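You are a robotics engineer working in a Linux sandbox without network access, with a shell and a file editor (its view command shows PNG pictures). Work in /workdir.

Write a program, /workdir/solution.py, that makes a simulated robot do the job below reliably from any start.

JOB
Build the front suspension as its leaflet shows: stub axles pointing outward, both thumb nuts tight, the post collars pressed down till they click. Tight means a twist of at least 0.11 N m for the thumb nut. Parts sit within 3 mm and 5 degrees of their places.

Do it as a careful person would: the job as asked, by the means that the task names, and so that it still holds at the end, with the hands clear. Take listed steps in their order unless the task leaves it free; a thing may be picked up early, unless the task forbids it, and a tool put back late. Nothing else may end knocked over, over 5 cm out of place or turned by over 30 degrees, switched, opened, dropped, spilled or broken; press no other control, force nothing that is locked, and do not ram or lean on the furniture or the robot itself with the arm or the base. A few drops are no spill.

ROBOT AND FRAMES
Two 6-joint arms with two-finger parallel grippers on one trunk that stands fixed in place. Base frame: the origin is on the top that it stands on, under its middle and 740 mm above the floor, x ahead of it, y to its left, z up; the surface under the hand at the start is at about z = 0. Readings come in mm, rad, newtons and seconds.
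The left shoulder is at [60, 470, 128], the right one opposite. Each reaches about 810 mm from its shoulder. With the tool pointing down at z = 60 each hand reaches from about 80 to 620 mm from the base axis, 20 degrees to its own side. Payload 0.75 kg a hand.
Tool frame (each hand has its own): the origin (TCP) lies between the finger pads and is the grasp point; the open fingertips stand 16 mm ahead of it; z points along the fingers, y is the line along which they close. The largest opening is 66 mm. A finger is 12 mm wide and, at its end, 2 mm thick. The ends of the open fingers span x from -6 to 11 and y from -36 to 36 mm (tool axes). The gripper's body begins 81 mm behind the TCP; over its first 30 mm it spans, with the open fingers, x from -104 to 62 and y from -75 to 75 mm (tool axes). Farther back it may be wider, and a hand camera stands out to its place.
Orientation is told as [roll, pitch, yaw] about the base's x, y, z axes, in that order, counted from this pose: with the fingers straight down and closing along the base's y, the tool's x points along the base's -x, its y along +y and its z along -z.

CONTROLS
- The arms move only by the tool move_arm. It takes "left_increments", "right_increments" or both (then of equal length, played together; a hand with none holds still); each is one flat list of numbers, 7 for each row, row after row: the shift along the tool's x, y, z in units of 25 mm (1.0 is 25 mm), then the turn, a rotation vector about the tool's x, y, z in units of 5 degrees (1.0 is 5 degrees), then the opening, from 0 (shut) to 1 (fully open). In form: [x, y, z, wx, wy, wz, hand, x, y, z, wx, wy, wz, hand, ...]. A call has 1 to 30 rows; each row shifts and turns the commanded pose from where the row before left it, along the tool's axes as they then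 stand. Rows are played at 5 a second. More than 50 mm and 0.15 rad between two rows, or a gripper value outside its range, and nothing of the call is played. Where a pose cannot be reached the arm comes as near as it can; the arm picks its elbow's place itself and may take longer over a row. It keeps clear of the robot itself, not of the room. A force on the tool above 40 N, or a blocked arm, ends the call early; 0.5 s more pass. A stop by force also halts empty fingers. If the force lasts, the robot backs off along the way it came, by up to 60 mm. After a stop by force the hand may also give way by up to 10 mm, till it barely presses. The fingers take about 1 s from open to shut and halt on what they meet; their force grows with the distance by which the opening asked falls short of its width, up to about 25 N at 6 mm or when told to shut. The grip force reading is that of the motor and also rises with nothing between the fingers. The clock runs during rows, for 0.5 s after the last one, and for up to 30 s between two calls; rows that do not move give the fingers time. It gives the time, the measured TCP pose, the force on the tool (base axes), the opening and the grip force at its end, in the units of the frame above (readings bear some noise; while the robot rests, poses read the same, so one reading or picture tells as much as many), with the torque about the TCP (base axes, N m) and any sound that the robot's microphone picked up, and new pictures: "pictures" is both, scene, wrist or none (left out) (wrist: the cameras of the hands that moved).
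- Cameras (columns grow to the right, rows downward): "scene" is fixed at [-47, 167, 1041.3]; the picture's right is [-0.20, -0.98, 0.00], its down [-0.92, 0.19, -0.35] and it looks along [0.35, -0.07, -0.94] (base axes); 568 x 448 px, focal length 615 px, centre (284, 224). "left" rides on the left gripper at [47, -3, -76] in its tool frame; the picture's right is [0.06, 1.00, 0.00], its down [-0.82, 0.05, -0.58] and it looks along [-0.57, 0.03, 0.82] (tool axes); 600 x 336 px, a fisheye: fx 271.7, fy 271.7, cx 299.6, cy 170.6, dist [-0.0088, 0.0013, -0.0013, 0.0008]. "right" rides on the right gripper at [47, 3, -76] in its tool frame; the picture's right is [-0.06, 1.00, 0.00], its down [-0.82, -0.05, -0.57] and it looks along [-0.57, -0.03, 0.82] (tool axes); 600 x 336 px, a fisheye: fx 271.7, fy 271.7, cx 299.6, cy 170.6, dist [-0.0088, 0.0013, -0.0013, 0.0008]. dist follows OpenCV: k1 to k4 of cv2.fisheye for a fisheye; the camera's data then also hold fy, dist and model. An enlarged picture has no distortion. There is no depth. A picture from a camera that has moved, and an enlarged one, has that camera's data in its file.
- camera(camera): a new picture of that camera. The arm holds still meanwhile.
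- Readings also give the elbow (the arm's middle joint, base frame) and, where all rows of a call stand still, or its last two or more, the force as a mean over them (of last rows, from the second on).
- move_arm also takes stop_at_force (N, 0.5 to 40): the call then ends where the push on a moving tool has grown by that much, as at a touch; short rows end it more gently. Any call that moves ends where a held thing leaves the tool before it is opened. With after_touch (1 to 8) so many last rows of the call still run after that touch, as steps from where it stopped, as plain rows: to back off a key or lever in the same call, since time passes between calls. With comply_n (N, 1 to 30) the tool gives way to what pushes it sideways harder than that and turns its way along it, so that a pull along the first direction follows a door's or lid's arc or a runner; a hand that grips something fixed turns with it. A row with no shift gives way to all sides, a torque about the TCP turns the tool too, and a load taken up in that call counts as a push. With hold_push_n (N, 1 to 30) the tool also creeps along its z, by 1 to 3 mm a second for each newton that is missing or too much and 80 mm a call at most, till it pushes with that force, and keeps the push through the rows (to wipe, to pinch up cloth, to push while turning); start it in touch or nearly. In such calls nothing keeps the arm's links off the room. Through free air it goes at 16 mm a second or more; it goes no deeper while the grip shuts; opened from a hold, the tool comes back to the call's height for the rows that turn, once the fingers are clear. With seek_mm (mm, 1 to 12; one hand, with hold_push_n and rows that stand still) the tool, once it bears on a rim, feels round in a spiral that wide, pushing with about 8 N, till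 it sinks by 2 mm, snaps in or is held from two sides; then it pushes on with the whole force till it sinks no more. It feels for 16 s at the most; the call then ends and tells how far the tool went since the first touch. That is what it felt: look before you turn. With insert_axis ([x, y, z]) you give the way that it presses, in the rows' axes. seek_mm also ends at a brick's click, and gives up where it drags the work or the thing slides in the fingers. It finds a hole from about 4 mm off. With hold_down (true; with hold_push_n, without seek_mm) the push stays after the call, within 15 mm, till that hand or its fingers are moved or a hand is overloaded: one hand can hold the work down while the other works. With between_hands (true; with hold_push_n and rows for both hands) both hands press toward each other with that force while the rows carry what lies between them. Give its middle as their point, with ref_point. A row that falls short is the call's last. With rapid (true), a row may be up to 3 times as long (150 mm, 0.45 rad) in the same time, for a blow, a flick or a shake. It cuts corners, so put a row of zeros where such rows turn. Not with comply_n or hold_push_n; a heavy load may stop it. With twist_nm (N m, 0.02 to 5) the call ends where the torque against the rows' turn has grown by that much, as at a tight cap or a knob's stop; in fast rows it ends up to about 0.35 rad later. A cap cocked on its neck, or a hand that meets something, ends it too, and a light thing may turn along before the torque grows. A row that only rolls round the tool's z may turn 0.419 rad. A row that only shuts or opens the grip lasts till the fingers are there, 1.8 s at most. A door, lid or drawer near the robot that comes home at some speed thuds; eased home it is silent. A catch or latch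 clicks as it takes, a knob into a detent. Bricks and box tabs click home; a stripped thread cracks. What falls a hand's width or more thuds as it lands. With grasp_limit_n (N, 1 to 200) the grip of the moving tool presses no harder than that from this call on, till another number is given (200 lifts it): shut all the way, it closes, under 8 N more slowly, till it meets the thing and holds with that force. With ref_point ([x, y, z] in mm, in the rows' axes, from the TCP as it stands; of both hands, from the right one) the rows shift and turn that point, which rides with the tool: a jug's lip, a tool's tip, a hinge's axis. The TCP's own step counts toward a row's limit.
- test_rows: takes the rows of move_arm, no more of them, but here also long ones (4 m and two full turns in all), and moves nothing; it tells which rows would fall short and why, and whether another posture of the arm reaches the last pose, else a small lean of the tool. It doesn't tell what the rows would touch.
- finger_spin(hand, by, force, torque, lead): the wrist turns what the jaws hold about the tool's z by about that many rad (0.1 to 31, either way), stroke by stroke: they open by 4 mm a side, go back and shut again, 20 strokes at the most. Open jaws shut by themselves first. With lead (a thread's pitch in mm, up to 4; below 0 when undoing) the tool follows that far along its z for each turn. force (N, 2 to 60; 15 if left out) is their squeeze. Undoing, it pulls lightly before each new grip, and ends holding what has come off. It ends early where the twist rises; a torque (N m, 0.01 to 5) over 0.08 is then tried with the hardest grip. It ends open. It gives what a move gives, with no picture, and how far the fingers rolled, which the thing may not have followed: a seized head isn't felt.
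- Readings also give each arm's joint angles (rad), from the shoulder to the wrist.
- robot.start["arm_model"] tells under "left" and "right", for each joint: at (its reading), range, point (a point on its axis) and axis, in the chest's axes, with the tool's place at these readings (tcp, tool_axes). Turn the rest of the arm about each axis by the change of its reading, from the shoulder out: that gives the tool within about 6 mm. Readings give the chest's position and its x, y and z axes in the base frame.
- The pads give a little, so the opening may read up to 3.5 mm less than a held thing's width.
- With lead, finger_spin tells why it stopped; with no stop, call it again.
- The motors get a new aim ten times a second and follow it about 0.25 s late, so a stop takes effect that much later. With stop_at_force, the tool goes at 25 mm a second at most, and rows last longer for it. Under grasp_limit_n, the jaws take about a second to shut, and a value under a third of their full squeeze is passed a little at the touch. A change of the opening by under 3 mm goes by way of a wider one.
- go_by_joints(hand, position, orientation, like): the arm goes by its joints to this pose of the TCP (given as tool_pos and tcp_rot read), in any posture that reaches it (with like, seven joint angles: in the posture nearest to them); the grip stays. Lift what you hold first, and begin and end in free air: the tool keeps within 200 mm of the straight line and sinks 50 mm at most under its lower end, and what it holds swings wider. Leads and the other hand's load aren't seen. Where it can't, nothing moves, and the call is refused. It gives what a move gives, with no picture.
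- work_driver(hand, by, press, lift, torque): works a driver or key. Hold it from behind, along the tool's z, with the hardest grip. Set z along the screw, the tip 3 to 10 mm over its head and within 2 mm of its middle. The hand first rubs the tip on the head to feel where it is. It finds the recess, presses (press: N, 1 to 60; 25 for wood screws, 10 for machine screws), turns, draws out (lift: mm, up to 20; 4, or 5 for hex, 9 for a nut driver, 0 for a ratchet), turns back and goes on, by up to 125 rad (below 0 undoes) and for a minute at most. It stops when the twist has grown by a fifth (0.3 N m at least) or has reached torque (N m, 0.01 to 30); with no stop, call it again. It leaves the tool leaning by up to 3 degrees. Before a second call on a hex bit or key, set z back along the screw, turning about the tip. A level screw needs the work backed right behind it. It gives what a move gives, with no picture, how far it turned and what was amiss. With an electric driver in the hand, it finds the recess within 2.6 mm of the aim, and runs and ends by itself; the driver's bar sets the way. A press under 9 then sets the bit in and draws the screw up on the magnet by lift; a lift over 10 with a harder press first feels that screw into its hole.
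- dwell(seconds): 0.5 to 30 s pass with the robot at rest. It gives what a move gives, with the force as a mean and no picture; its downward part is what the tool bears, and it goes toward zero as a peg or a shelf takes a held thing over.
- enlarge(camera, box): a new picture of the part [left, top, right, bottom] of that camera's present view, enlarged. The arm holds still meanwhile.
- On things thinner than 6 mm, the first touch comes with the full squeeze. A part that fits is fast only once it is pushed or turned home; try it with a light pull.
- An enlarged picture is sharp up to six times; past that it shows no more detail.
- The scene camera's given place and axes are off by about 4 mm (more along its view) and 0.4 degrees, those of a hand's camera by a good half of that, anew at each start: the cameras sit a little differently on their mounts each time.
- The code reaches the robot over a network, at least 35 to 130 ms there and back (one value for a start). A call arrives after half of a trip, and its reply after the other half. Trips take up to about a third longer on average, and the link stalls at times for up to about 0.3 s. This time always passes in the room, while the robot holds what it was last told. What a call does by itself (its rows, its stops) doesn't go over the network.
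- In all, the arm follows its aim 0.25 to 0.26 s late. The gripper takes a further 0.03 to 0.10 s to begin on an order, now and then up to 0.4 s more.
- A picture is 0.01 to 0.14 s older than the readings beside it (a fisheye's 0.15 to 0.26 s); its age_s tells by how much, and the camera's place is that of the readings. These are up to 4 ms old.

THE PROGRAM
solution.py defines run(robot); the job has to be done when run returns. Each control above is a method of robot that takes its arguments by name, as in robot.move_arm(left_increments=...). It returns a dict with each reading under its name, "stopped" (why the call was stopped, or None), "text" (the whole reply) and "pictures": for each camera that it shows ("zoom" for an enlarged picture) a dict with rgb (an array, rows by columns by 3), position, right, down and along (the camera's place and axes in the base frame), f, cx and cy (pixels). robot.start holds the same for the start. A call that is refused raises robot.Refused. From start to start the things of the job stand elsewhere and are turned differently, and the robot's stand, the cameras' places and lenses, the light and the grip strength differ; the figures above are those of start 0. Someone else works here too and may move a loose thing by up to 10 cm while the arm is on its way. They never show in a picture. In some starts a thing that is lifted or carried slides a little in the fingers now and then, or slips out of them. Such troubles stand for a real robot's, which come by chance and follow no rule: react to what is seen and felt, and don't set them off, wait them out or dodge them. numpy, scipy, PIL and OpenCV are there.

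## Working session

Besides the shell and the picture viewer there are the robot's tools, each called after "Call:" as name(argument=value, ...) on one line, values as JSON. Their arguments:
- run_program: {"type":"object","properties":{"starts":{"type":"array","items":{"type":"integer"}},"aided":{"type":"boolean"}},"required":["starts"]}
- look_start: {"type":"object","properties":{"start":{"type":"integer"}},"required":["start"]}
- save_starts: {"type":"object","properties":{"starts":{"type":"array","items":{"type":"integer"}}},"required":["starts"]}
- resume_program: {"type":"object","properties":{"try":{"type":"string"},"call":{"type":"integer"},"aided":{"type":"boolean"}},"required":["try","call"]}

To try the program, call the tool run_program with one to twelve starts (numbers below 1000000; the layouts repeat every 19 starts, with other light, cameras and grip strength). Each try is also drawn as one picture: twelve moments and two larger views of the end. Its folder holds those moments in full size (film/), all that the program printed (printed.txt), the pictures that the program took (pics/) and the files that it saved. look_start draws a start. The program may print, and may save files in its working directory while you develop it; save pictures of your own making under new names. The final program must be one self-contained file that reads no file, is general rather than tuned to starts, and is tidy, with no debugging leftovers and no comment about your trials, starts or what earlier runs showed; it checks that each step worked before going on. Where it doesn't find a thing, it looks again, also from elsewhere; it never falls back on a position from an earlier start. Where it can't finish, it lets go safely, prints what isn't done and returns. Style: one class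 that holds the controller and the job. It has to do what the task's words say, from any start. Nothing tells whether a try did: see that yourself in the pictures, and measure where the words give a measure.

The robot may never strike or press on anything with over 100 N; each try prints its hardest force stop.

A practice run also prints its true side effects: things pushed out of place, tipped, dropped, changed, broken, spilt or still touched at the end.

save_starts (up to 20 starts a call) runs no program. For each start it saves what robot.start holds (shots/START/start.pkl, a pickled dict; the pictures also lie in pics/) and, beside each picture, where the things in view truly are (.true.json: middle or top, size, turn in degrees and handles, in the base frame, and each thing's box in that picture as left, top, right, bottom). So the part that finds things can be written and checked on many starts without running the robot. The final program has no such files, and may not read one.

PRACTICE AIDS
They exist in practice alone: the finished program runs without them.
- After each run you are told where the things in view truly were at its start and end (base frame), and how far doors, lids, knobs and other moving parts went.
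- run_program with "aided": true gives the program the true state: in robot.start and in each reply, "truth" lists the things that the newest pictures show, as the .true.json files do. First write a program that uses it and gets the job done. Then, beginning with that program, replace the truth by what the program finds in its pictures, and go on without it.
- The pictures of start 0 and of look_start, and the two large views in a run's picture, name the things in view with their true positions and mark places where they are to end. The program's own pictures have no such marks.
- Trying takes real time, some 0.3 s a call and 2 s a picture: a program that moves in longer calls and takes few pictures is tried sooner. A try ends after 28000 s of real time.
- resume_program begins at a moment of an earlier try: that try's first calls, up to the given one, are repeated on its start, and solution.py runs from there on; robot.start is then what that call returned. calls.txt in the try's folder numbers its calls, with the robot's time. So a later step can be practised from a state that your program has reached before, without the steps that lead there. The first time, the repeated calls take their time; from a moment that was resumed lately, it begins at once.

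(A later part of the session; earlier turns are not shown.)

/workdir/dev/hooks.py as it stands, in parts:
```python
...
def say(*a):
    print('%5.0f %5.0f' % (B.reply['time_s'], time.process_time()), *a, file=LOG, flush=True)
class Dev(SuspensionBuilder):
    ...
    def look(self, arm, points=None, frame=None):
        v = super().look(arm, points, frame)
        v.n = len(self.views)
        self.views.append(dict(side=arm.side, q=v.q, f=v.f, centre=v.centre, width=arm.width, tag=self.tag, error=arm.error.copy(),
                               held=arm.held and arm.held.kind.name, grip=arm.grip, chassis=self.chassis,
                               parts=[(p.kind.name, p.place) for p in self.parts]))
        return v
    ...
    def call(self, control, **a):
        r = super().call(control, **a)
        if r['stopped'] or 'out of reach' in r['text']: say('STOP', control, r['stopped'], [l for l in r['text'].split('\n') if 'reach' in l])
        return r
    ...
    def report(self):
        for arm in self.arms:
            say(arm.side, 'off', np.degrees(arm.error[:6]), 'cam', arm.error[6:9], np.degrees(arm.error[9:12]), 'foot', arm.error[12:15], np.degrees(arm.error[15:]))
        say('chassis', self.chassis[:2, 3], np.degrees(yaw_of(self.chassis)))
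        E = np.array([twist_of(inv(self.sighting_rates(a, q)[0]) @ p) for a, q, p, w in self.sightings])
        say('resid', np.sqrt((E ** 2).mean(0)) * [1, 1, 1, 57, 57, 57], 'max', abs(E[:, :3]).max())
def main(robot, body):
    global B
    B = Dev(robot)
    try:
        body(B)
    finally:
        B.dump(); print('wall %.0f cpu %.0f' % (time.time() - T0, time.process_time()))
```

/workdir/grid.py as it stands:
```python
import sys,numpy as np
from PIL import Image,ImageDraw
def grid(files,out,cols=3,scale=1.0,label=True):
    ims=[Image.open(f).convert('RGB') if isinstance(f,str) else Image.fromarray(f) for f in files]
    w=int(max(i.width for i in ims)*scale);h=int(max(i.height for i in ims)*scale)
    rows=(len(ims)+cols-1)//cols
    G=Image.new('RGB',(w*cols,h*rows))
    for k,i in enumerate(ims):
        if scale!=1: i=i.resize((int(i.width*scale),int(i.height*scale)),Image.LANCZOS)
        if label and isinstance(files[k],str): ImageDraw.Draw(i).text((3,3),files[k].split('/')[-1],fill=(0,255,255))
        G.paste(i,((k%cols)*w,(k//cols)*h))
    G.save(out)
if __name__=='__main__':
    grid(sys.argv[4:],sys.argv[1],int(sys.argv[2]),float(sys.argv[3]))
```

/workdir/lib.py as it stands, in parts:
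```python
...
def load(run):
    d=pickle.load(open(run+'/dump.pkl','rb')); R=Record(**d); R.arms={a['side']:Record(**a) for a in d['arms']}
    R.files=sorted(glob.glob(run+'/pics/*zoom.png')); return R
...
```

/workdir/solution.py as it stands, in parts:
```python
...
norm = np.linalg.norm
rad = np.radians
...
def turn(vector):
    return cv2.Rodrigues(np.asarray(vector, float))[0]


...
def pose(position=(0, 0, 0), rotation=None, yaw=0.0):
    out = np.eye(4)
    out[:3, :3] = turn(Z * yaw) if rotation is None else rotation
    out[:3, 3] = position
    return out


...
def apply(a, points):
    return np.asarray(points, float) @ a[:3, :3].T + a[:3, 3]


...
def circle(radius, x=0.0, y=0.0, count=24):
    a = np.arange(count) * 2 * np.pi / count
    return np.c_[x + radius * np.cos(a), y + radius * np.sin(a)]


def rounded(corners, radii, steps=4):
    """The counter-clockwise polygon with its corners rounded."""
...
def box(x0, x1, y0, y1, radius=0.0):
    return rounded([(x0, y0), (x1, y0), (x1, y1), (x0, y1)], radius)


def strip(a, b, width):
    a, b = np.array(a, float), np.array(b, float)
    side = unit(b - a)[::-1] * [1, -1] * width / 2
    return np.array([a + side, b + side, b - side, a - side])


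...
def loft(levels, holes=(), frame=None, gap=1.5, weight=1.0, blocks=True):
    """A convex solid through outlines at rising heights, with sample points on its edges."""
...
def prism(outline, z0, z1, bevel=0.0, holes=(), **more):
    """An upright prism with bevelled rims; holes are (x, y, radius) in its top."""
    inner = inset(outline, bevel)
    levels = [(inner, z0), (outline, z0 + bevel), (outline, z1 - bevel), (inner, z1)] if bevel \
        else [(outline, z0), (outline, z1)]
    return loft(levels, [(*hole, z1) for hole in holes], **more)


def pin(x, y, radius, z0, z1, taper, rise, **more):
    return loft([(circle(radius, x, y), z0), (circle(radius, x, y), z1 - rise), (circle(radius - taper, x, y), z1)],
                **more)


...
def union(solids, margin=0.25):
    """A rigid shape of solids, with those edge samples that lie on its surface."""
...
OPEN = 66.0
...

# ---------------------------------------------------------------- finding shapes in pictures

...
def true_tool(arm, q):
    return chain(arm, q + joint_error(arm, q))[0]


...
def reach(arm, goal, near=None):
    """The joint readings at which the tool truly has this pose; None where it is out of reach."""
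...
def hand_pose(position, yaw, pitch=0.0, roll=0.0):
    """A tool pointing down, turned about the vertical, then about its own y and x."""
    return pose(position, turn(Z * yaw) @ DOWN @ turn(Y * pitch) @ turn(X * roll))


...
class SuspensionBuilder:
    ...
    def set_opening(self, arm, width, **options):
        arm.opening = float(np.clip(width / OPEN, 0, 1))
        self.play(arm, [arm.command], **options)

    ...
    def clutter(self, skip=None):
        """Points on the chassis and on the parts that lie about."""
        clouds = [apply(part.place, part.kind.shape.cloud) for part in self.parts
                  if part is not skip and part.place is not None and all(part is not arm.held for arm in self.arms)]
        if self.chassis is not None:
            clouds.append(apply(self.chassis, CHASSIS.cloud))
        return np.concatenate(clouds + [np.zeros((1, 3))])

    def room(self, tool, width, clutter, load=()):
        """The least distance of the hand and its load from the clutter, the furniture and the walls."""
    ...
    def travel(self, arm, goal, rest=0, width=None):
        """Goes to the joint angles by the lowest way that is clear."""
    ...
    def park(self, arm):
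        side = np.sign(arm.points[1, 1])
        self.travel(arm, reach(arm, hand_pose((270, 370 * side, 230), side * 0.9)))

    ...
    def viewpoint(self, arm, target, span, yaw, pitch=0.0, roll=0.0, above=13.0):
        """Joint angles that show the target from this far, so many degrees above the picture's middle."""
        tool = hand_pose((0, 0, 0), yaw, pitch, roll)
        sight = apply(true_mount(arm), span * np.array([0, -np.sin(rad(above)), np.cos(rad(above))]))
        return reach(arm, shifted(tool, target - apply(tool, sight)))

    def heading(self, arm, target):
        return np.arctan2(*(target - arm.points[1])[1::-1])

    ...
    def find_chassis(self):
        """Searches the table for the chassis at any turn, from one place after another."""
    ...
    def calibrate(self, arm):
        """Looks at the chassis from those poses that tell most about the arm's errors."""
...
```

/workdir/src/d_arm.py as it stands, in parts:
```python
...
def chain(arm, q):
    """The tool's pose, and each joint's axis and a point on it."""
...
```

View /workdir/tmp/g.png

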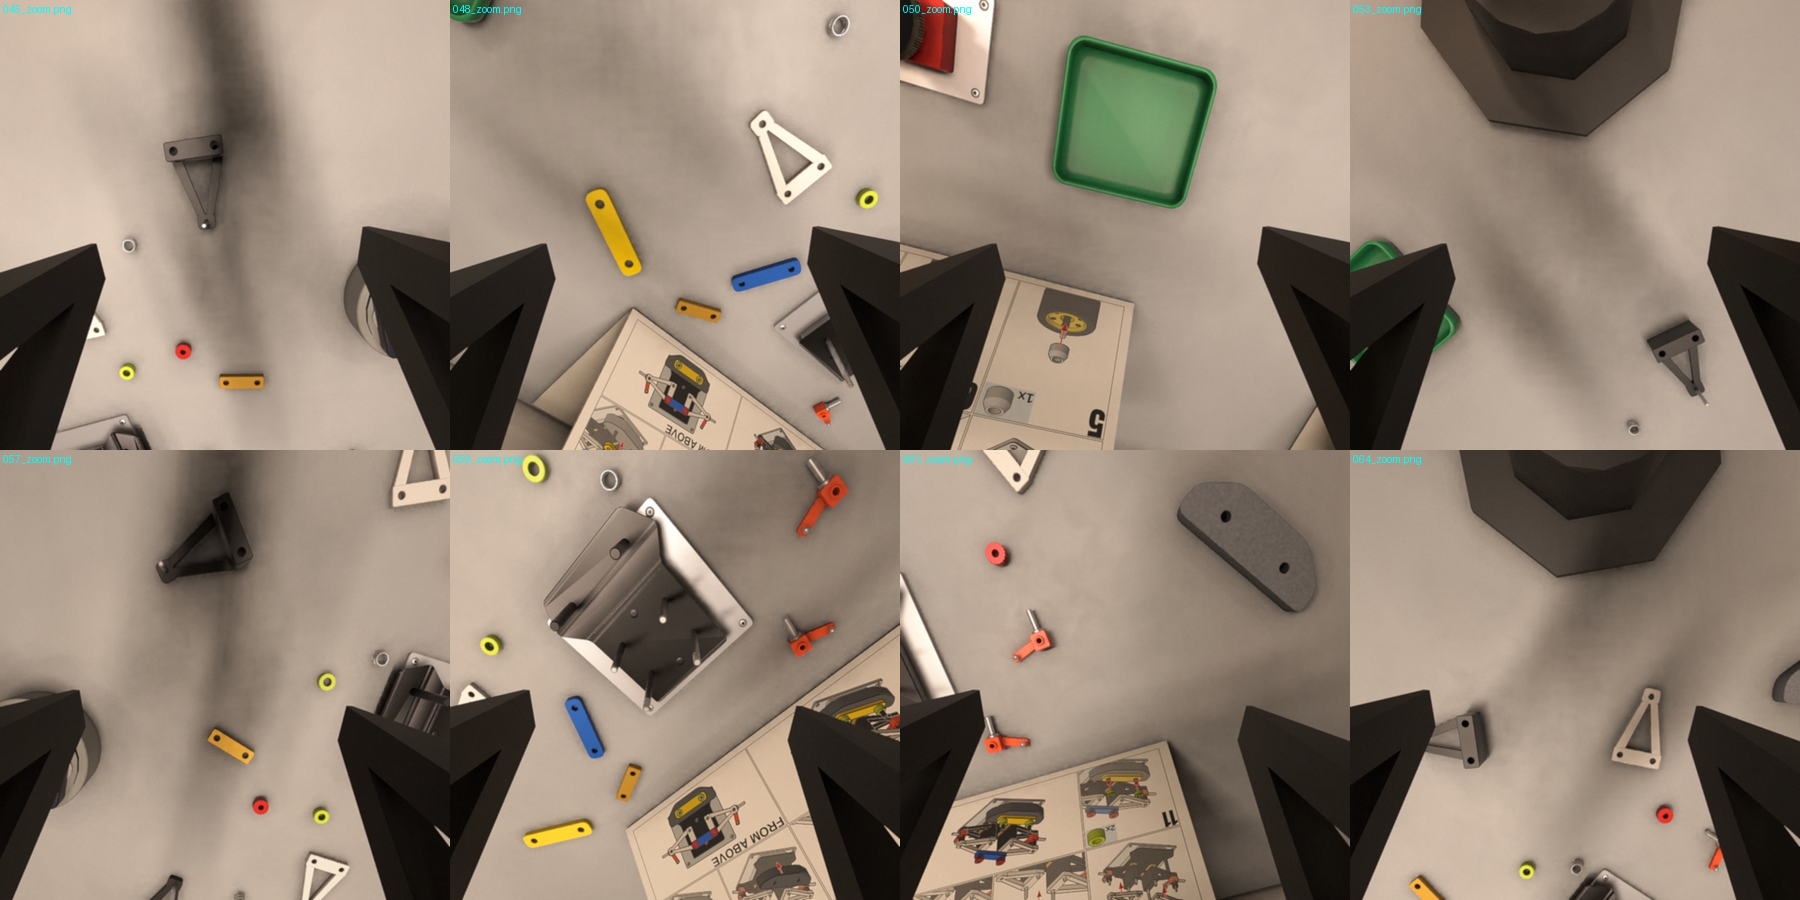

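```bash
cd /workdir; cat > dev/models.py <<'EOF'
class P(dict):
    __getattr__=dict.__getitem__
D={}
def m_bar(p): return union([prism(box(-p.l,p.l,-p.w,p.w,p.r),0,p.h,p.bv,[(x,0,p.hr) for x in (-p.hx,p.hx)])])
D['riser']=m_bar,P(l=23,w=7,r=1.5,h=8,bv=0.5,hr=2.9,hx=16)
D['brace']=m_bar,P(l=33,w=8,r=5,h=8,bv=0.5,hr=2.9,hx=24)
D['plate']=m_bar,P(l=42,w=10,r=6,h=8,bv=0.5,hr=3.8,hx=30)
def m_wish(p):
    s=[prism(box(-p.l,p.l,-p.w,p.w,p.r),0,p.h,p.bv,[(x,0,p.hr) for x in (-p.hx,p.hx)]),
       prism(box(-p.e,p.e,p.k-p.e0,p.k+p.e1,p.er),0,p.eh,p.bv,[(0,p.k,p.kr)] if 'kz' not in p else [])]
    for x in (1,-1): s.append(prism(strip((x*p.a0,3),(x*p.a1,54),p.aw),p.az0,p.az1,0))
    if 'kz' in p: s.append(pin(0,p.k,p.kr,7,p.kz,p.kt,p.kh))
    return union(s)
D['upper']=m_wish,P(l=23,w=7,r=1.5,h=8,bv=0.4,hr=2.85,hx=16,e=7.5,e0=7.5,e1=7.5,k=58,er=4,eh=8,kr=2.4,a0=19,a1=3.2,aw=7.6,az0=0,az1=7.7)
D['lower']=m_wish,P(l=23,w=7,r=1.5,h=35,bv=0.4,hr=2.85,hx=16,e=7.5,e0=7.5,e1=7.5,k=58,er=4,eh=8,kr=2,a0=19,a1=3.2,aw=7.6,az0=0,az1=7.7,kz=45,kt=0.6,kh=1)
def m_ring(p): return union([prism(circle(p.r,count=36),p.z0,p.h,p.bv,[(0,0,p.hr)],gap=1.0)])
D['collar']=m_ring,P(r=7,z0=0,h=10,bv=0.6,hr=3.4)
D['nut']=m_ring,P(r=7.2,z0=1.5,h=11,bv=0,hr=2.7)
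D['spring']=m_ring,P(r=5.9,z0=0,h=11.5,bv=0,hr=4.5)
def m_foam(p): return union([prism(rounded([(p.x0,p.y0),(p.x0,-p.y0),(p.x1,-p.y1),(p.x2,-p.y2),(p.x2,p.y2),(p.x1,p.y1)],[p.r0,p.r0,p.r1,p.r2,p.r2,p.r1]),0,p.h,p.bv,[(0,y,p.hr) for y in (-30,30)],gap=2.5)])
D['foam']=m_foam,P(x0=-26,y0=36,x1=-8,y1=63,x2=16,y2=63,r0=15,r1=12,r2=8,h=22,bv=0.5,hr=3.8)
def m_steer(p,side=1):
    ax=pose((0,0,p.az),turn(X*-side*np.pi/2))
    s=[prism(box(-p.w,p.w,-p.w,p.w,p.r),0,p.h,p.bv,gap=1.0),prism(circle(p.br),p.h-1,p.bz,p.bb,[(0,0,p.hr)],gap=1.0),
       prism(circle(p.fr),p.w-1,p.fl,0,frame=ax,gap=1.0),prism(circle(p.ar),p.w,p.al,0.3,frame=ax,gap=1.0),
       prism(rounded(strip((3,side*p.y0),(p.x1,side*p.y1),p.aw),[0,p.cr,p.cr,0]),p.z0,p.z1,p.bv,gap=1.0),
       loft([(circle(p.sr*np.cos(a),p.sx,side*p.sy,12),p.sz+p.sr*np.sin(a)) for a in rad([-75,-50,-25,0,25,50,75])],weight=0.4)]
    return union(s)
D['steerL']=m_steer,P(w=6.5,r=1.5,h=13,bv=0.4,br=3.9,bz=16,bb=0.4,hr=2.3,az=6.5,fr=5,fl=8.5,ar=2.5,al=29,y0=-0.5,x1=29,y1=-6,aw=8,cr=1.5,z0=6,z1=10,sr=2.3,sx=26,sy=-5.3,sz=14.7)
D['steerR']=(lambda p:m_steer(p,-1)),D['steerL'][1]
NAMES={'riser block':'riser','lower wishbone':'lower','left steering block':'steerL','right steering block':'steerR','kingpin spring':'spring','upper wishbone':'upper','cross brace':'brace','thumb nut':'nut','foam bumper':'foam','bumper plate':'plate','post collar':'collar'}
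EOF
cat > dev/x_close.py <<'EOF'
def body(b):
    truth = b.robot.start['truth']
    things = truth['things'] if isinstance(truth, dict) else truth
    b.find_chassis(); say('found', b.chassis[:2, 3])
    for t in things:
        if t['name'] in NAMES:
            s = np.array(t['size']) / 2
            b.parts.append(Record(kind=Record(name=NAMES[t['name']], shape=union([prism(circle(norm(s[:2])), 0, 2 * s[2])])), place=pose(np.array(t['centre']) * [1, 1, 0], yaw=rad(t['yaw']))))
    for arm in b.arms:
        b.calibrate(arm); say('cal', arm.side, len(b.views)); b.report()
    seen = set()
    for arm in b.arms[::-1]:
        s = np.sign(arm.points[1, 1]); b.park(b.arms[arm is b.arms[0]])
        for part in b.parts:
            t = part.place[:3, 3] + Z * 5
            if t[1] * s < 0 or part.kind.name in seen: continue
            b.tag = part.kind.name, part.place; n = 0
            span = 200 if part.kind.name in ('foam', 'lower') else 165
            for yaw, pitch in ((0, 25), (-100, -8), (0, -15), (100, -8), (-50, 0), (50, 0), (0, 8)):
                q = b.viewpoint(arm, t, span, b.heading(arm, t) + rad(yaw), rad(pitch), above=16)
                if q is not None and b.room(true_tool(arm, q), OPEN, b.clutter()) > 15 and n < 4:
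                    b.travel(arm, q, rest=3); b.look(arm, apply(part.place, 1.1 * part.kind.shape.corners)); n += 1
            say(b.tag[0], n)
            if n == 4: seen.add(part.kind.name)
        b.park(arm); b.tag = 'fingers'
        b.travel(arm, reach(arm, hand_pose((250, 250 * s, 120), 0)), rest=3)
        for w in (66, 40, 14, 4):
            b.set_opening(arm, w); b.call('dwell', seconds=0.6); b.look(arm, frame=(170, 40, 430, 300)); say('w', w, arm.width)
            if w < 20: b.look(arm, frame=(255, 80, 345, 170))
        b.set_opening(arm, 66)
    for box_ in ((100, 150, 290, 340), (280, 100, 470, 290)):
        p = b.robot.enlarge(camera='scene', box=list(box_))['pictures']['zoom']; say(p['rgb'].shape, p['f'], p['cx'], p['cy'], p['along'])
def run(robot): main(robot, body)
EOF
cat > mk.sh <<'EOF'
#!/bin/bash
cd /workdir; cat src/*.py dev/hooks.py $(for n in "$@"; do echo dev/$n.py; done) > solution.py; python -m py_compile solution.py && rm -rf __pycache__
EOF
./mk.sh models x_close
```

```text
(no output)
```

Call:
run_program(starts=[0,5], aided=true)

```text
start 0: the program ran to its end; ended at 347 s after 161 calls; force stops 0; side effects: none; picture: runs/012_start0/film.png
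truly, at the start (base frame, mm): riser block middle [455.0, -25.0, 4.0], turned -156.0 degrees; lower wishbone middle [97.0, 193.0, 23.0], turned -140.0 degrees; left steering block middle [449.0, 202.0, 9.0], turned -7.0 degrees; kingpin spring middle [272.0, 158.0, 6.0], turned 146.0 degrees; upper wishbone middle [241.0, 309.0, 4.0], turned 114.0 degrees; riser block middle [167.0, 46.0, 4.0], turned 73.0 degrees; lower wishbone middle [147.0, -146.0, 23.0], turned 80.0 degrees; right steering block middle [376.0, 252.0, 9.0], turned -177.0 degrees; kingpin spring middle [225.0, -118.0, 6.0], turned 126.0 degrees; upper wishbone middle [301.0, -81.0, 4.0], turned -94.0 degrees; cross brace middle [382.0, -6.0, 4.0], turned 152.0 degrees; foam bumper middle [364.0, 453.0, 11.0], turned -143.0 degrees; bumper plate middle [447.0, -138.0, 4.0], turned 63.0 degrees; thumb nut middle [311.0, 254.0, 6.0], turned 179.0 degrees; post collar middle [233.0, 127.0, 5.0], turned 0.0 degrees; thumb nut middle [213.0, -5.0, 6.0], turned -18.0 degrees
truly, at the end (base frame, mm): riser block middle [455.0, -25.0, 4.0], turned -156.0 degrees; lower wishbone middle [97.0, 193.0, 23.0], turned -140.0 degrees; left steering block middle [449.0, 202.0, 9.0], turned -7.0 degrees; kingpin spring middle [272.0, 158.0, 6.0], turned 146.0 degrees; upper wishbone middle [241.0, 309.0, 4.0], turned 114.0 degrees; riser block middle [167.0, 46.0, 4.0], turned 73.0 degrees; lower wishbone middle [147.0, -146.0, 23.0], turned 80.0 degrees; right steering block middle [376.0, 252.0, 9.0], turned -177.0 degrees; kingpin spring middle [225.0, -118.0, 6.0], turned 126.0 degrees; upper wishbone middle [301.0, -81.0, 4.0], turned -94.0 degrees; cross brace middle [382.0, -6.0, 4.0], turned 152.0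 degrees; foam bumper middle [364.0, 453.0, 11.0], turned -143.0 degrees; bumper plate middle [447.0, -138.0, 4.0], turned 63.0 degrees; thumb nut middle [311.0, 254.0, 6.0], turned 179.0 degrees; post collar middle [233.0, 127.0, 5.0], turned 0.0 degrees; thumb nut middle [213.0, -5.0, 6.0], turned -18.0 degrees
wall 377 cpu 25

start 5: the program ran to its end; ended at 322 s after 155 calls; force stops 0; side effects: none; picture: runs/012_start5/film.png
truly, at the start (base frame, mm): riser block middle [373.0, 160.0, 4.0], turned 20.0 degrees; lower wishbone middle [169.0, 284.0, 23.0], turned -168.0 degrees; left steering block middle [107.0, 128.0, 9.0], turned 49.0 degrees; kingpin spring middle [389.0, -68.0, 6.0], turned 109.0 degrees; upper wishbone middle [354.0, 262.0, 4.0], turned 58.0 degrees; riser block middle [211.0, -251.0, 4.0], turned 171.0 degrees; lower wishbone middle [264.0, 109.0, 23.0], turned -139.0 degrees; right steering block middle [335.0, -175.0, 9.0], turned -171.0 degrees; kingpin spring middle [175.0, 148.0, 6.0], turned 177.0 degrees; upper wishbone middle [326.0, -272.0, 4.0], turned -59.0 degrees; cross brace middle [457.0, -231.0, 4.0], turned 170.0 degrees; foam bumper middle [316.0, 392.0, 11.0], turned -161.0 degrees; bumper plate middle [462.0, -334.0, 4.0], turned -149.0 degrees; thumb nut middle [61.0, 68.0, 6.0], turned -23.0 degrees; post collar middle [177.0, -76.0, 5.0], turned -58.0 degrees; thumb nut middle [233.0, -131.0, 6.0], turned -178.0 degrees
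truly, at the end (base frame, mm): riser block middle [373.0, 160.0, 4.0], turned 20.0 degrees; lower wishbone middle [169.0, 284.0, 23.0], turned -168.0 degrees; left steering block middle [107.0, 128.0, 9.0], turned 49.0 degrees; kingpin spring middle [389.0, -68.0, 6.0], turned 109.0 degrees; upper wishbone middle [354.0, 262.0, 4.0], turned 58.0 degrees; riser block middle [211.0, -251.0, 4.0], turned 171.0 degrees; lower wishbone middle [264.0, 109.0, 23.0], turned -139.0 degrees; right steering block middle [335.0, -175.0, 9.0], turned -171.0 degrees; kingpin spring middle [175.0, 148.0, 6.0], turned 177.0 degrees; upper wishbone middle [326.0, -272.0, 4.0], turned -59.0 degrees; cross brace middle [457.0, -231.0, 4.0], turned 170.0 degrees; foam bumper middle [316.0, 392.0, 11.0], turned -161.0 degrees; bumper plate middle [462.0, -334.0, 4.0], turned -149.0 degrees; thumb nut middle [61.0, 68.0, 6.0], turned -23.0 degrees; post collar middle [177.0, -76.0, 5.0], turned -58.0 degrees; thumb nut middle [233.0, -131.0, 6.0], turned -178.0 degrees
wall 343 cpu 24
```

```bash
cd /workdir; cat runs/012_start0/log.txt; tail -42 runs/012_start5/log.txt | head -24; python grid.py tmp/g.png 8 0.4 $(ls runs/012_start0/pics/*zoom.png | tail -n +14)
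```

```text
    6     4 found [365.98 103.83]
   39     8 cal left 7
   39     8 left off [ 0.   -0.    0.07  1.14  0.65 -1.04] cam [ 2.43 -1.87 -1.7 ] [-0.14 -0.02 -0.03] foot [-0.   -0.   -1.16] [-0.09 -0.25]
   39     8 right off [0. 0. 0. 0. 0. 0.] cam [0. 0. 0.] [0. 0. 0.] foot [0. 0. 0.] [0. 0.]
   39     8 chassis [362.61 107.  ] -0.38747429979231884
   39     8 resid [0.12 0.11 0.49 0.11 0.1  0.07] max 1.1726338170856252
   81    13 cal right 13
   81    13 left off [-1.26 -0.    0.07  1.14  0.66 -1.05] cam [ 2.43 -1.87 -1.71] [-0.14 -0.02 -0.03] foot [ 0.22  2.83 -1.19] [-0.08 -0.25]
   81    13 right off [-0.67 -0.1  -0.28  4.23 -2.68  0.94] cam [-0.8   2.54 -2.03] [-0.05 -0.07 -0.04] foot [-0.22 -2.83  0.11] [0.36 0.3 ]
   81    13 chassis [370.74 116.59] 0.8627115089596014
   81    13 resid [0.21 0.21 0.41 0.1  0.09 0.07] max 1.1726217702019426
   88    13 riser 1
  106    14 lower 4
  131    15 spring 4
  149    17 upper 4
  173    17 brace 4
  191    18 plate 4
  210    18 nut 4
  219    19 w 66 66.0
  221    19 w 40 40.0
  224    19 w 14 14.0
  226    19 w 4 4.0
  253    20 steerL 4
  273    23 riser 4
  298    23 steerR 4
  311    24 foam 4
  330    25 collar 4
  338    25 w 66 66.0
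  340    25 w 40 40.0
  343    25 w 14 14.0
  345    25 w 4 4.0
  347    25 (448, 568, 3) 1451.1 493.9 174.5 [ 0.35 -0.07 -0.94]
  347    25 (448, 568, 3) 1451.1 69.4 292.4 [ 0.35 -0.07 -0.94]
    6     4 found [312.1    9.18]
   37     8 cal left 7
   37     8 left off [ 0.   -0.15 -0.01 -0.78  1.54  0.16] cam [3.6  1.38 0.96] [ 0.23  0.04 -0.  ] foot [ 0.   -0.   -0.76] [ 0.06 -0.  ]
   37     8 right off [0. 0. 0. 0. 0. 0.] cam [0. 0. 0.] [0. 0. 0.] foot [0. 0. 0.] [0. 0.]
   37     8 chassis [314.71  11.07] 0.29062337767986324
   37     8 resid [0.09 0.22 0.27 0.02 0.05 0.04] max 0.6824632639385868
   71    13 cal right 13
   71    13 left off [ 0.22 -0.15 -0.   -0.78  1.54  0.16] cam [3.6  1.38 0.95] [ 0.23  0.04 -0.  ] foot [-0.39  1.04 -0.78] [ 0.06 -0.  ]
   71    13 right off [-0.86 -0.32 -0.36  2.64  1.91  0.03] cam [-1.18 -0.49  2.88] [-0.15  0.    0.01] foot [ 0.39 -1.04 -1.8 ] [0.45 0.45]
   71    13 chassis [312.58  11.17] 0.07218619305647875
   71    13 resid [0.1  0.18 0.22 0.07 0.08 0.04] max 0.685726169727161
   91    14 spring 4
  109    15 riser 4
  129    16 steerR 4
  154    17 upper 4
  165    18 brace 3
  185    19 plate 4
  203    19 collar 4
  222    20 nut 4
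  234    20 w 66 66.1
  237    21 w 40 40.0
  239    21 w 14 13.9
  242    21 w 4 4.1
  269    22 STOP move_arm stopped in row 16 (left hand): the arm was blocked (upper arm on something outside); the commanded pose is now the measured one []
```

View /workdir/tmp/g.png

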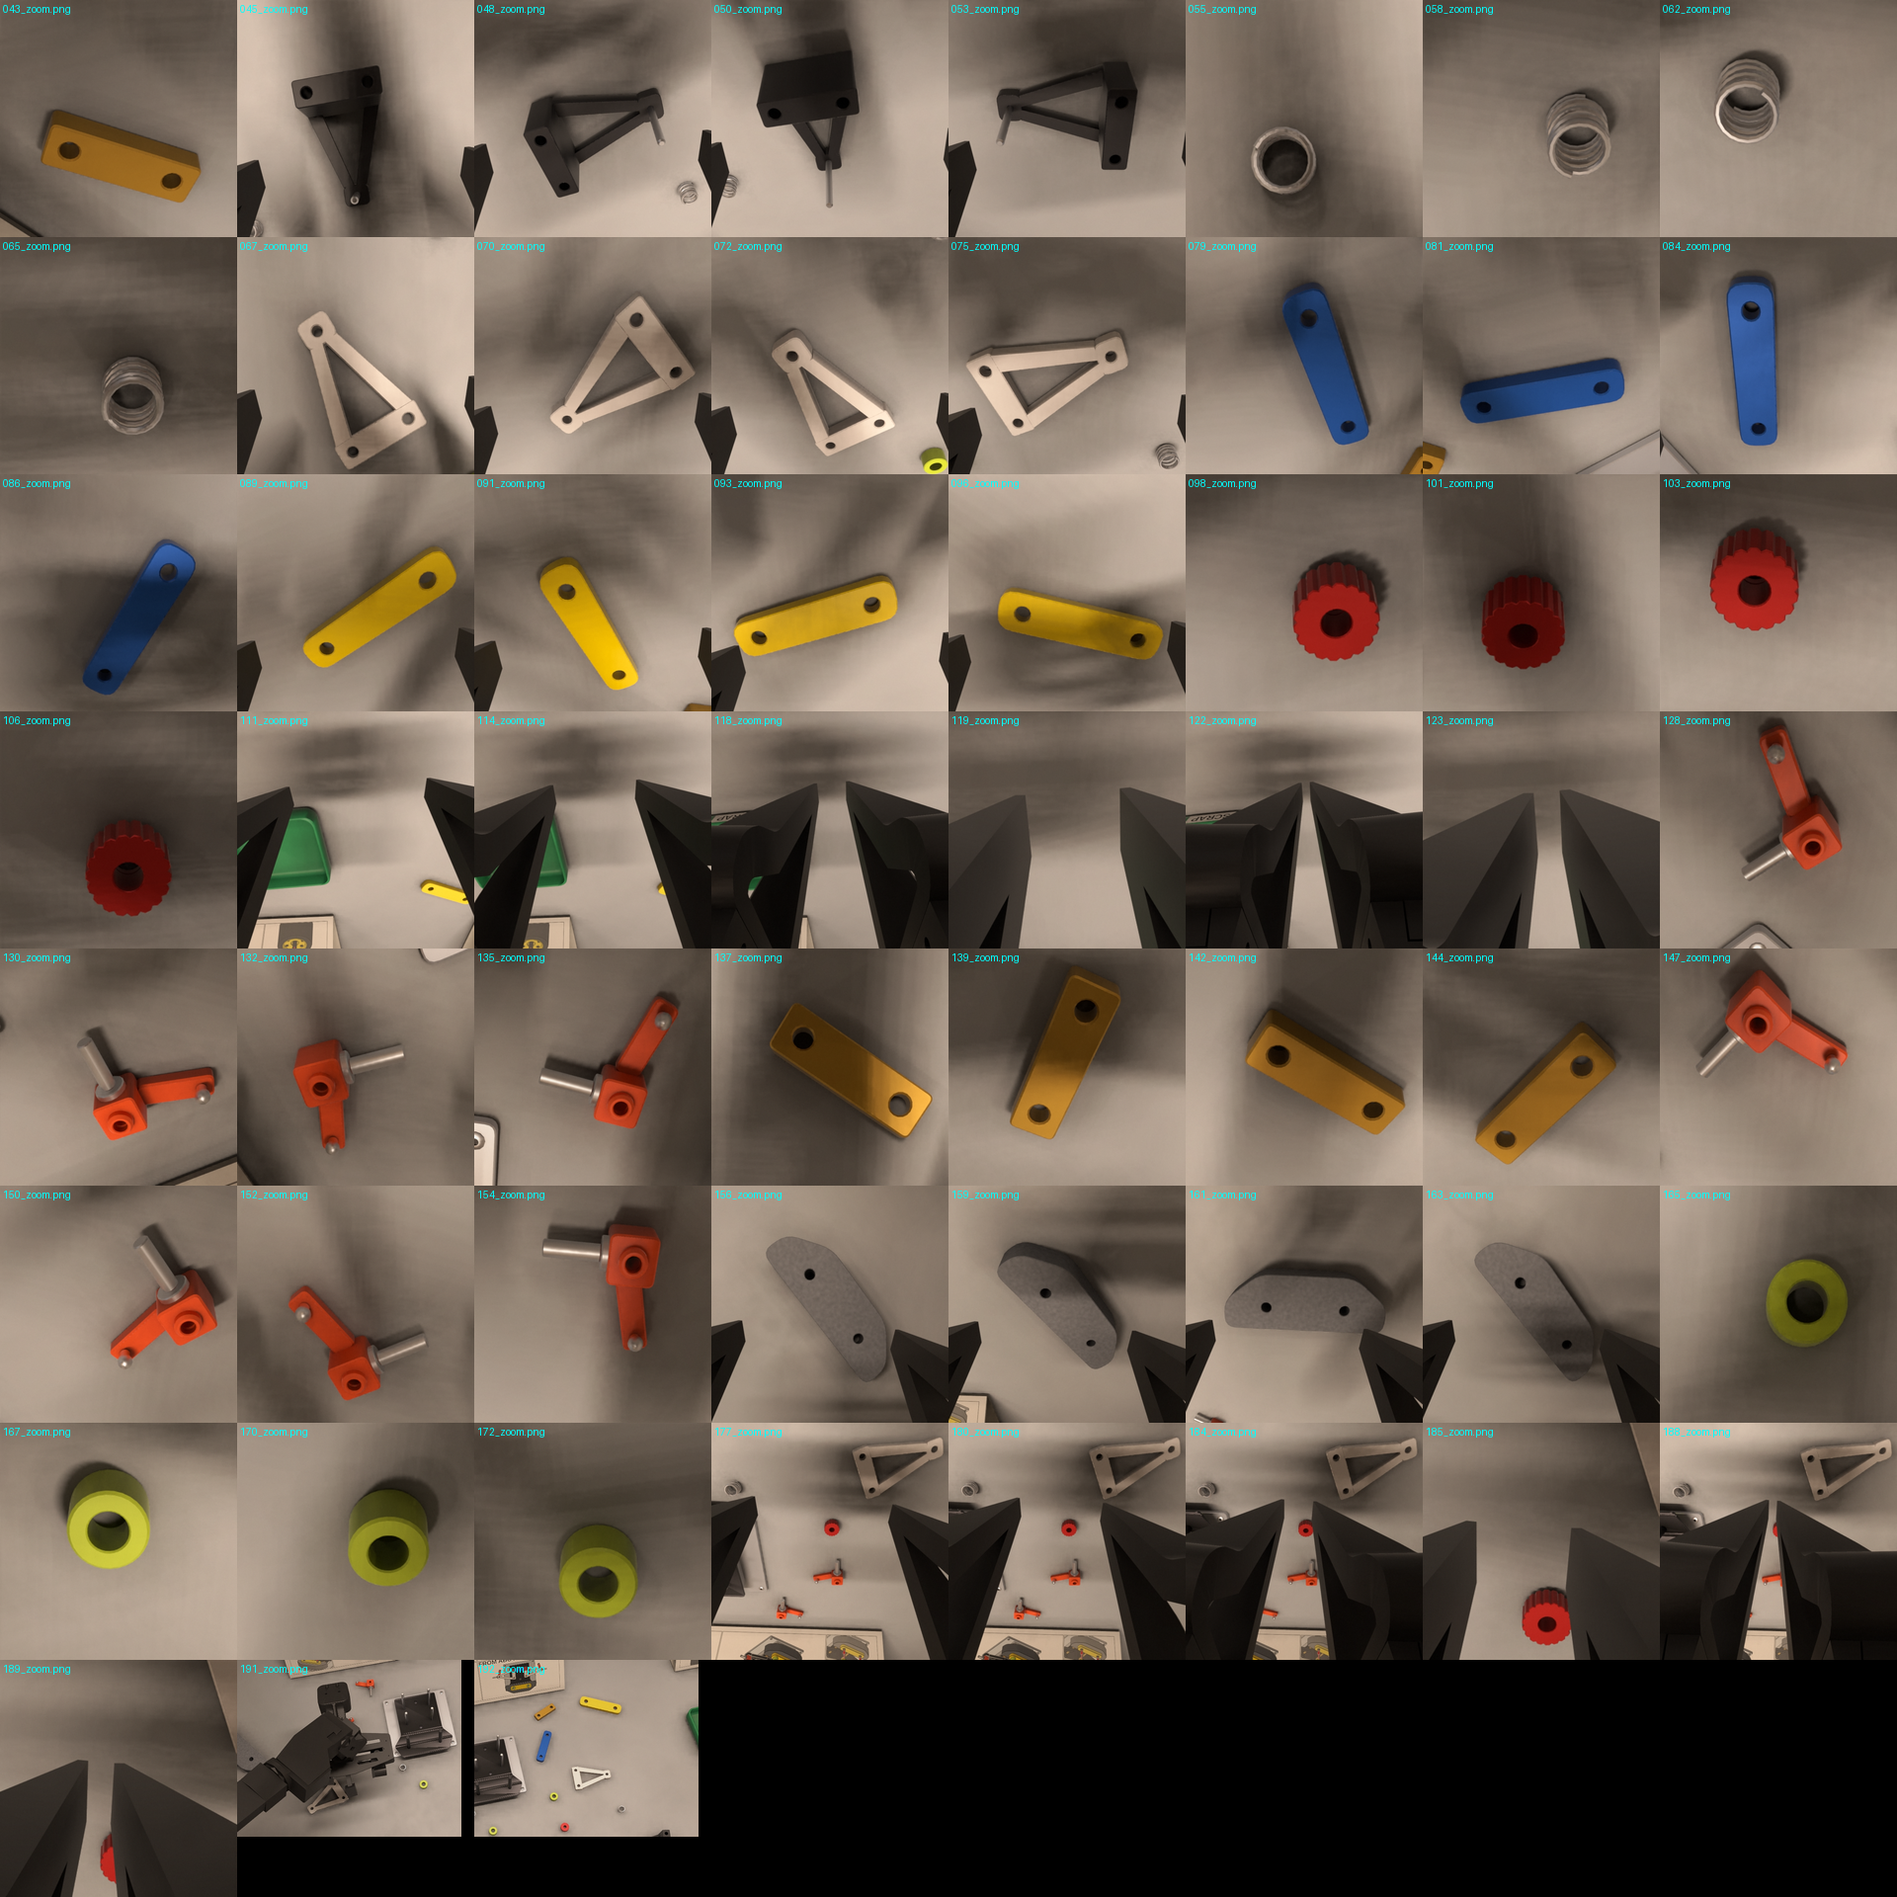

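```bash
cd /workdir; tail -14 runs/012_start5/log.txt; grep -n -B2 -A3 blocked runs/012_start5/calls.txt | cut -c1-400; python - <<'EOF'
from lib import *
R=load('runs/012_start5')
for k,v in enumerate(R.views):
    if v['side']=='left' and k>40:
        a=R.arms['left']; t,ax,pt=chain(a,v['q']); print(k,v['tag'][0],np.degrees(v['q']),t[:3,3],pt[2])
print(R.arms['left'].points,np.degrees(R.arms['left'].limits), np.degrees(R.arms['left'].zero))
EOF
```

```text
  234    20 w 66 66.1
  237    21 w 40 40.0
  239    21 w 14 13.9
  242    21 w 4 4.1
  269    22 STOP move_arm stopped in row 16 (left hand): the arm was blocked (upper arm on something outside); the commanded pose is now the measured one []
  269    22 lower 4
  288    23 steerL 4
  306    23 foam 4
  313    24 w 66 66.1
  315    24 w 40 40.0
  318    24 w 14 13.9
  320    24 w 4 4.1
  322    24 (448, 568, 3) 1427.2 493.9 174.5 [ 0.39  0.31 -0.87]
  322    24 (448, 568, 3) 1427.2 69.4 292.4 [ 0.39  0.31 -0.87]
50 lower [ 60.4   -0.12 116.06   0.96  87.19   0.55] [180.8 250.9 113.3] [ 89.23 418.84 428.21]
51 lower [  43.84  -20.64  133.21    8.81   68.47 -118.72] [202.  294.4 117. ] [ 24.02 504.76 429.82]
52 lower [ 74.6  -18.25 131.84  -7.4   68.54 117.83] [144.5 254.1 113.4] [ 50.18 506.14 431.65]
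53 lower [ 65.29 -22.09 135.3   -2.85  67.79  23.95] [158.2 279.  110.7] [ 36.01 522.45 428.47]
54 steerL [  74.58    5.99  112.09    8.96   63.32 -111.31] [126.7 124.1  81.3] [ 84.18 382.81 420.24]
55 steerL [ 82.95  -8.59 130.88   0.03  41.6    0.85] [ 99.7 149.5  81.5] [ 61.83 456.14 433.62]
56 steerL [ 89.42   7.44 110.39  -8.03  63.94 110.57] [ 88.9 112.6  79.7] [ 61.1  372.17 417.85]
57 steerL [ 83.58   4.27 113.47   0.69  61.21  51.06] [ 97.3 121.2  83.5] [ 69.25 388.88 422.82]
58 foam [ 18.12   9.99 103.62   1.78  90.83   0.62] [346.1 370.  111.3] [165.32 435.67 413.21]
59 foam [   4.8    -9.93  123.9     9.16   67.81 -115.54] [332.3 417.7 114.5] [ 66.99 469.53 433.86]
60 foam [ 19.61 -32.67 144.11   0.45  51.67   2.65] [272.  393.3 112. ] [-45.24 507.64 412.77]
61 foam [ 29.69  -7.71 121.81  -6.78  68.25 115.29] [318.5 348.1 112.5] [ 76.42 460.8  433.36]
62 f [ 49.45  -8.01 120.56   0.7   66.42  48.96] [252.  242.4 118.7] [ 71.27 457.05 433.46]
63 f [ 49.63  -7.84 120.63   0.71  66.34  49.01] [251.2 241.9 117.5] [ 71.82 456.33 433.41]
64 f [ 49.6   -7.87 120.72   0.71  66.28  48.99] [251.1 242.2 117.2] [ 71.72 456.46 433.42]
65 f [ 49.6   -7.87 120.72   0.71  66.28  48.99] [251.1 242.2 117.2] [ 71.72 456.46 433.42]
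66 f [ 49.59  -7.73 120.68   0.73  66.35  48.92] [251.1 242.2 116.7] [ 72.21 455.88 433.37]
67 f [ 49.59  -7.73 120.68   0.73  66.35  48.92] [251.1 242.2 116.7] [ 72.21 455.88 433.37]
[[ 60.1 470.1  80. ]
 [ 60.1 470.1 128. ]
 [168.3 326.1 375.3]
 [284.6 171.4 425.5]
 [342.7  94.  450.6]
 [341.8  95.2 345.9]] [[-172.71  172.71]
 [-101.71   67.71]
 [  26.    175.71]
 [-172.71  172.71]
 [-102.71  123.71]
 [-172.71  172.71]] [ 53.08  24.84  50.61   0.02 105.36  52.99]
```

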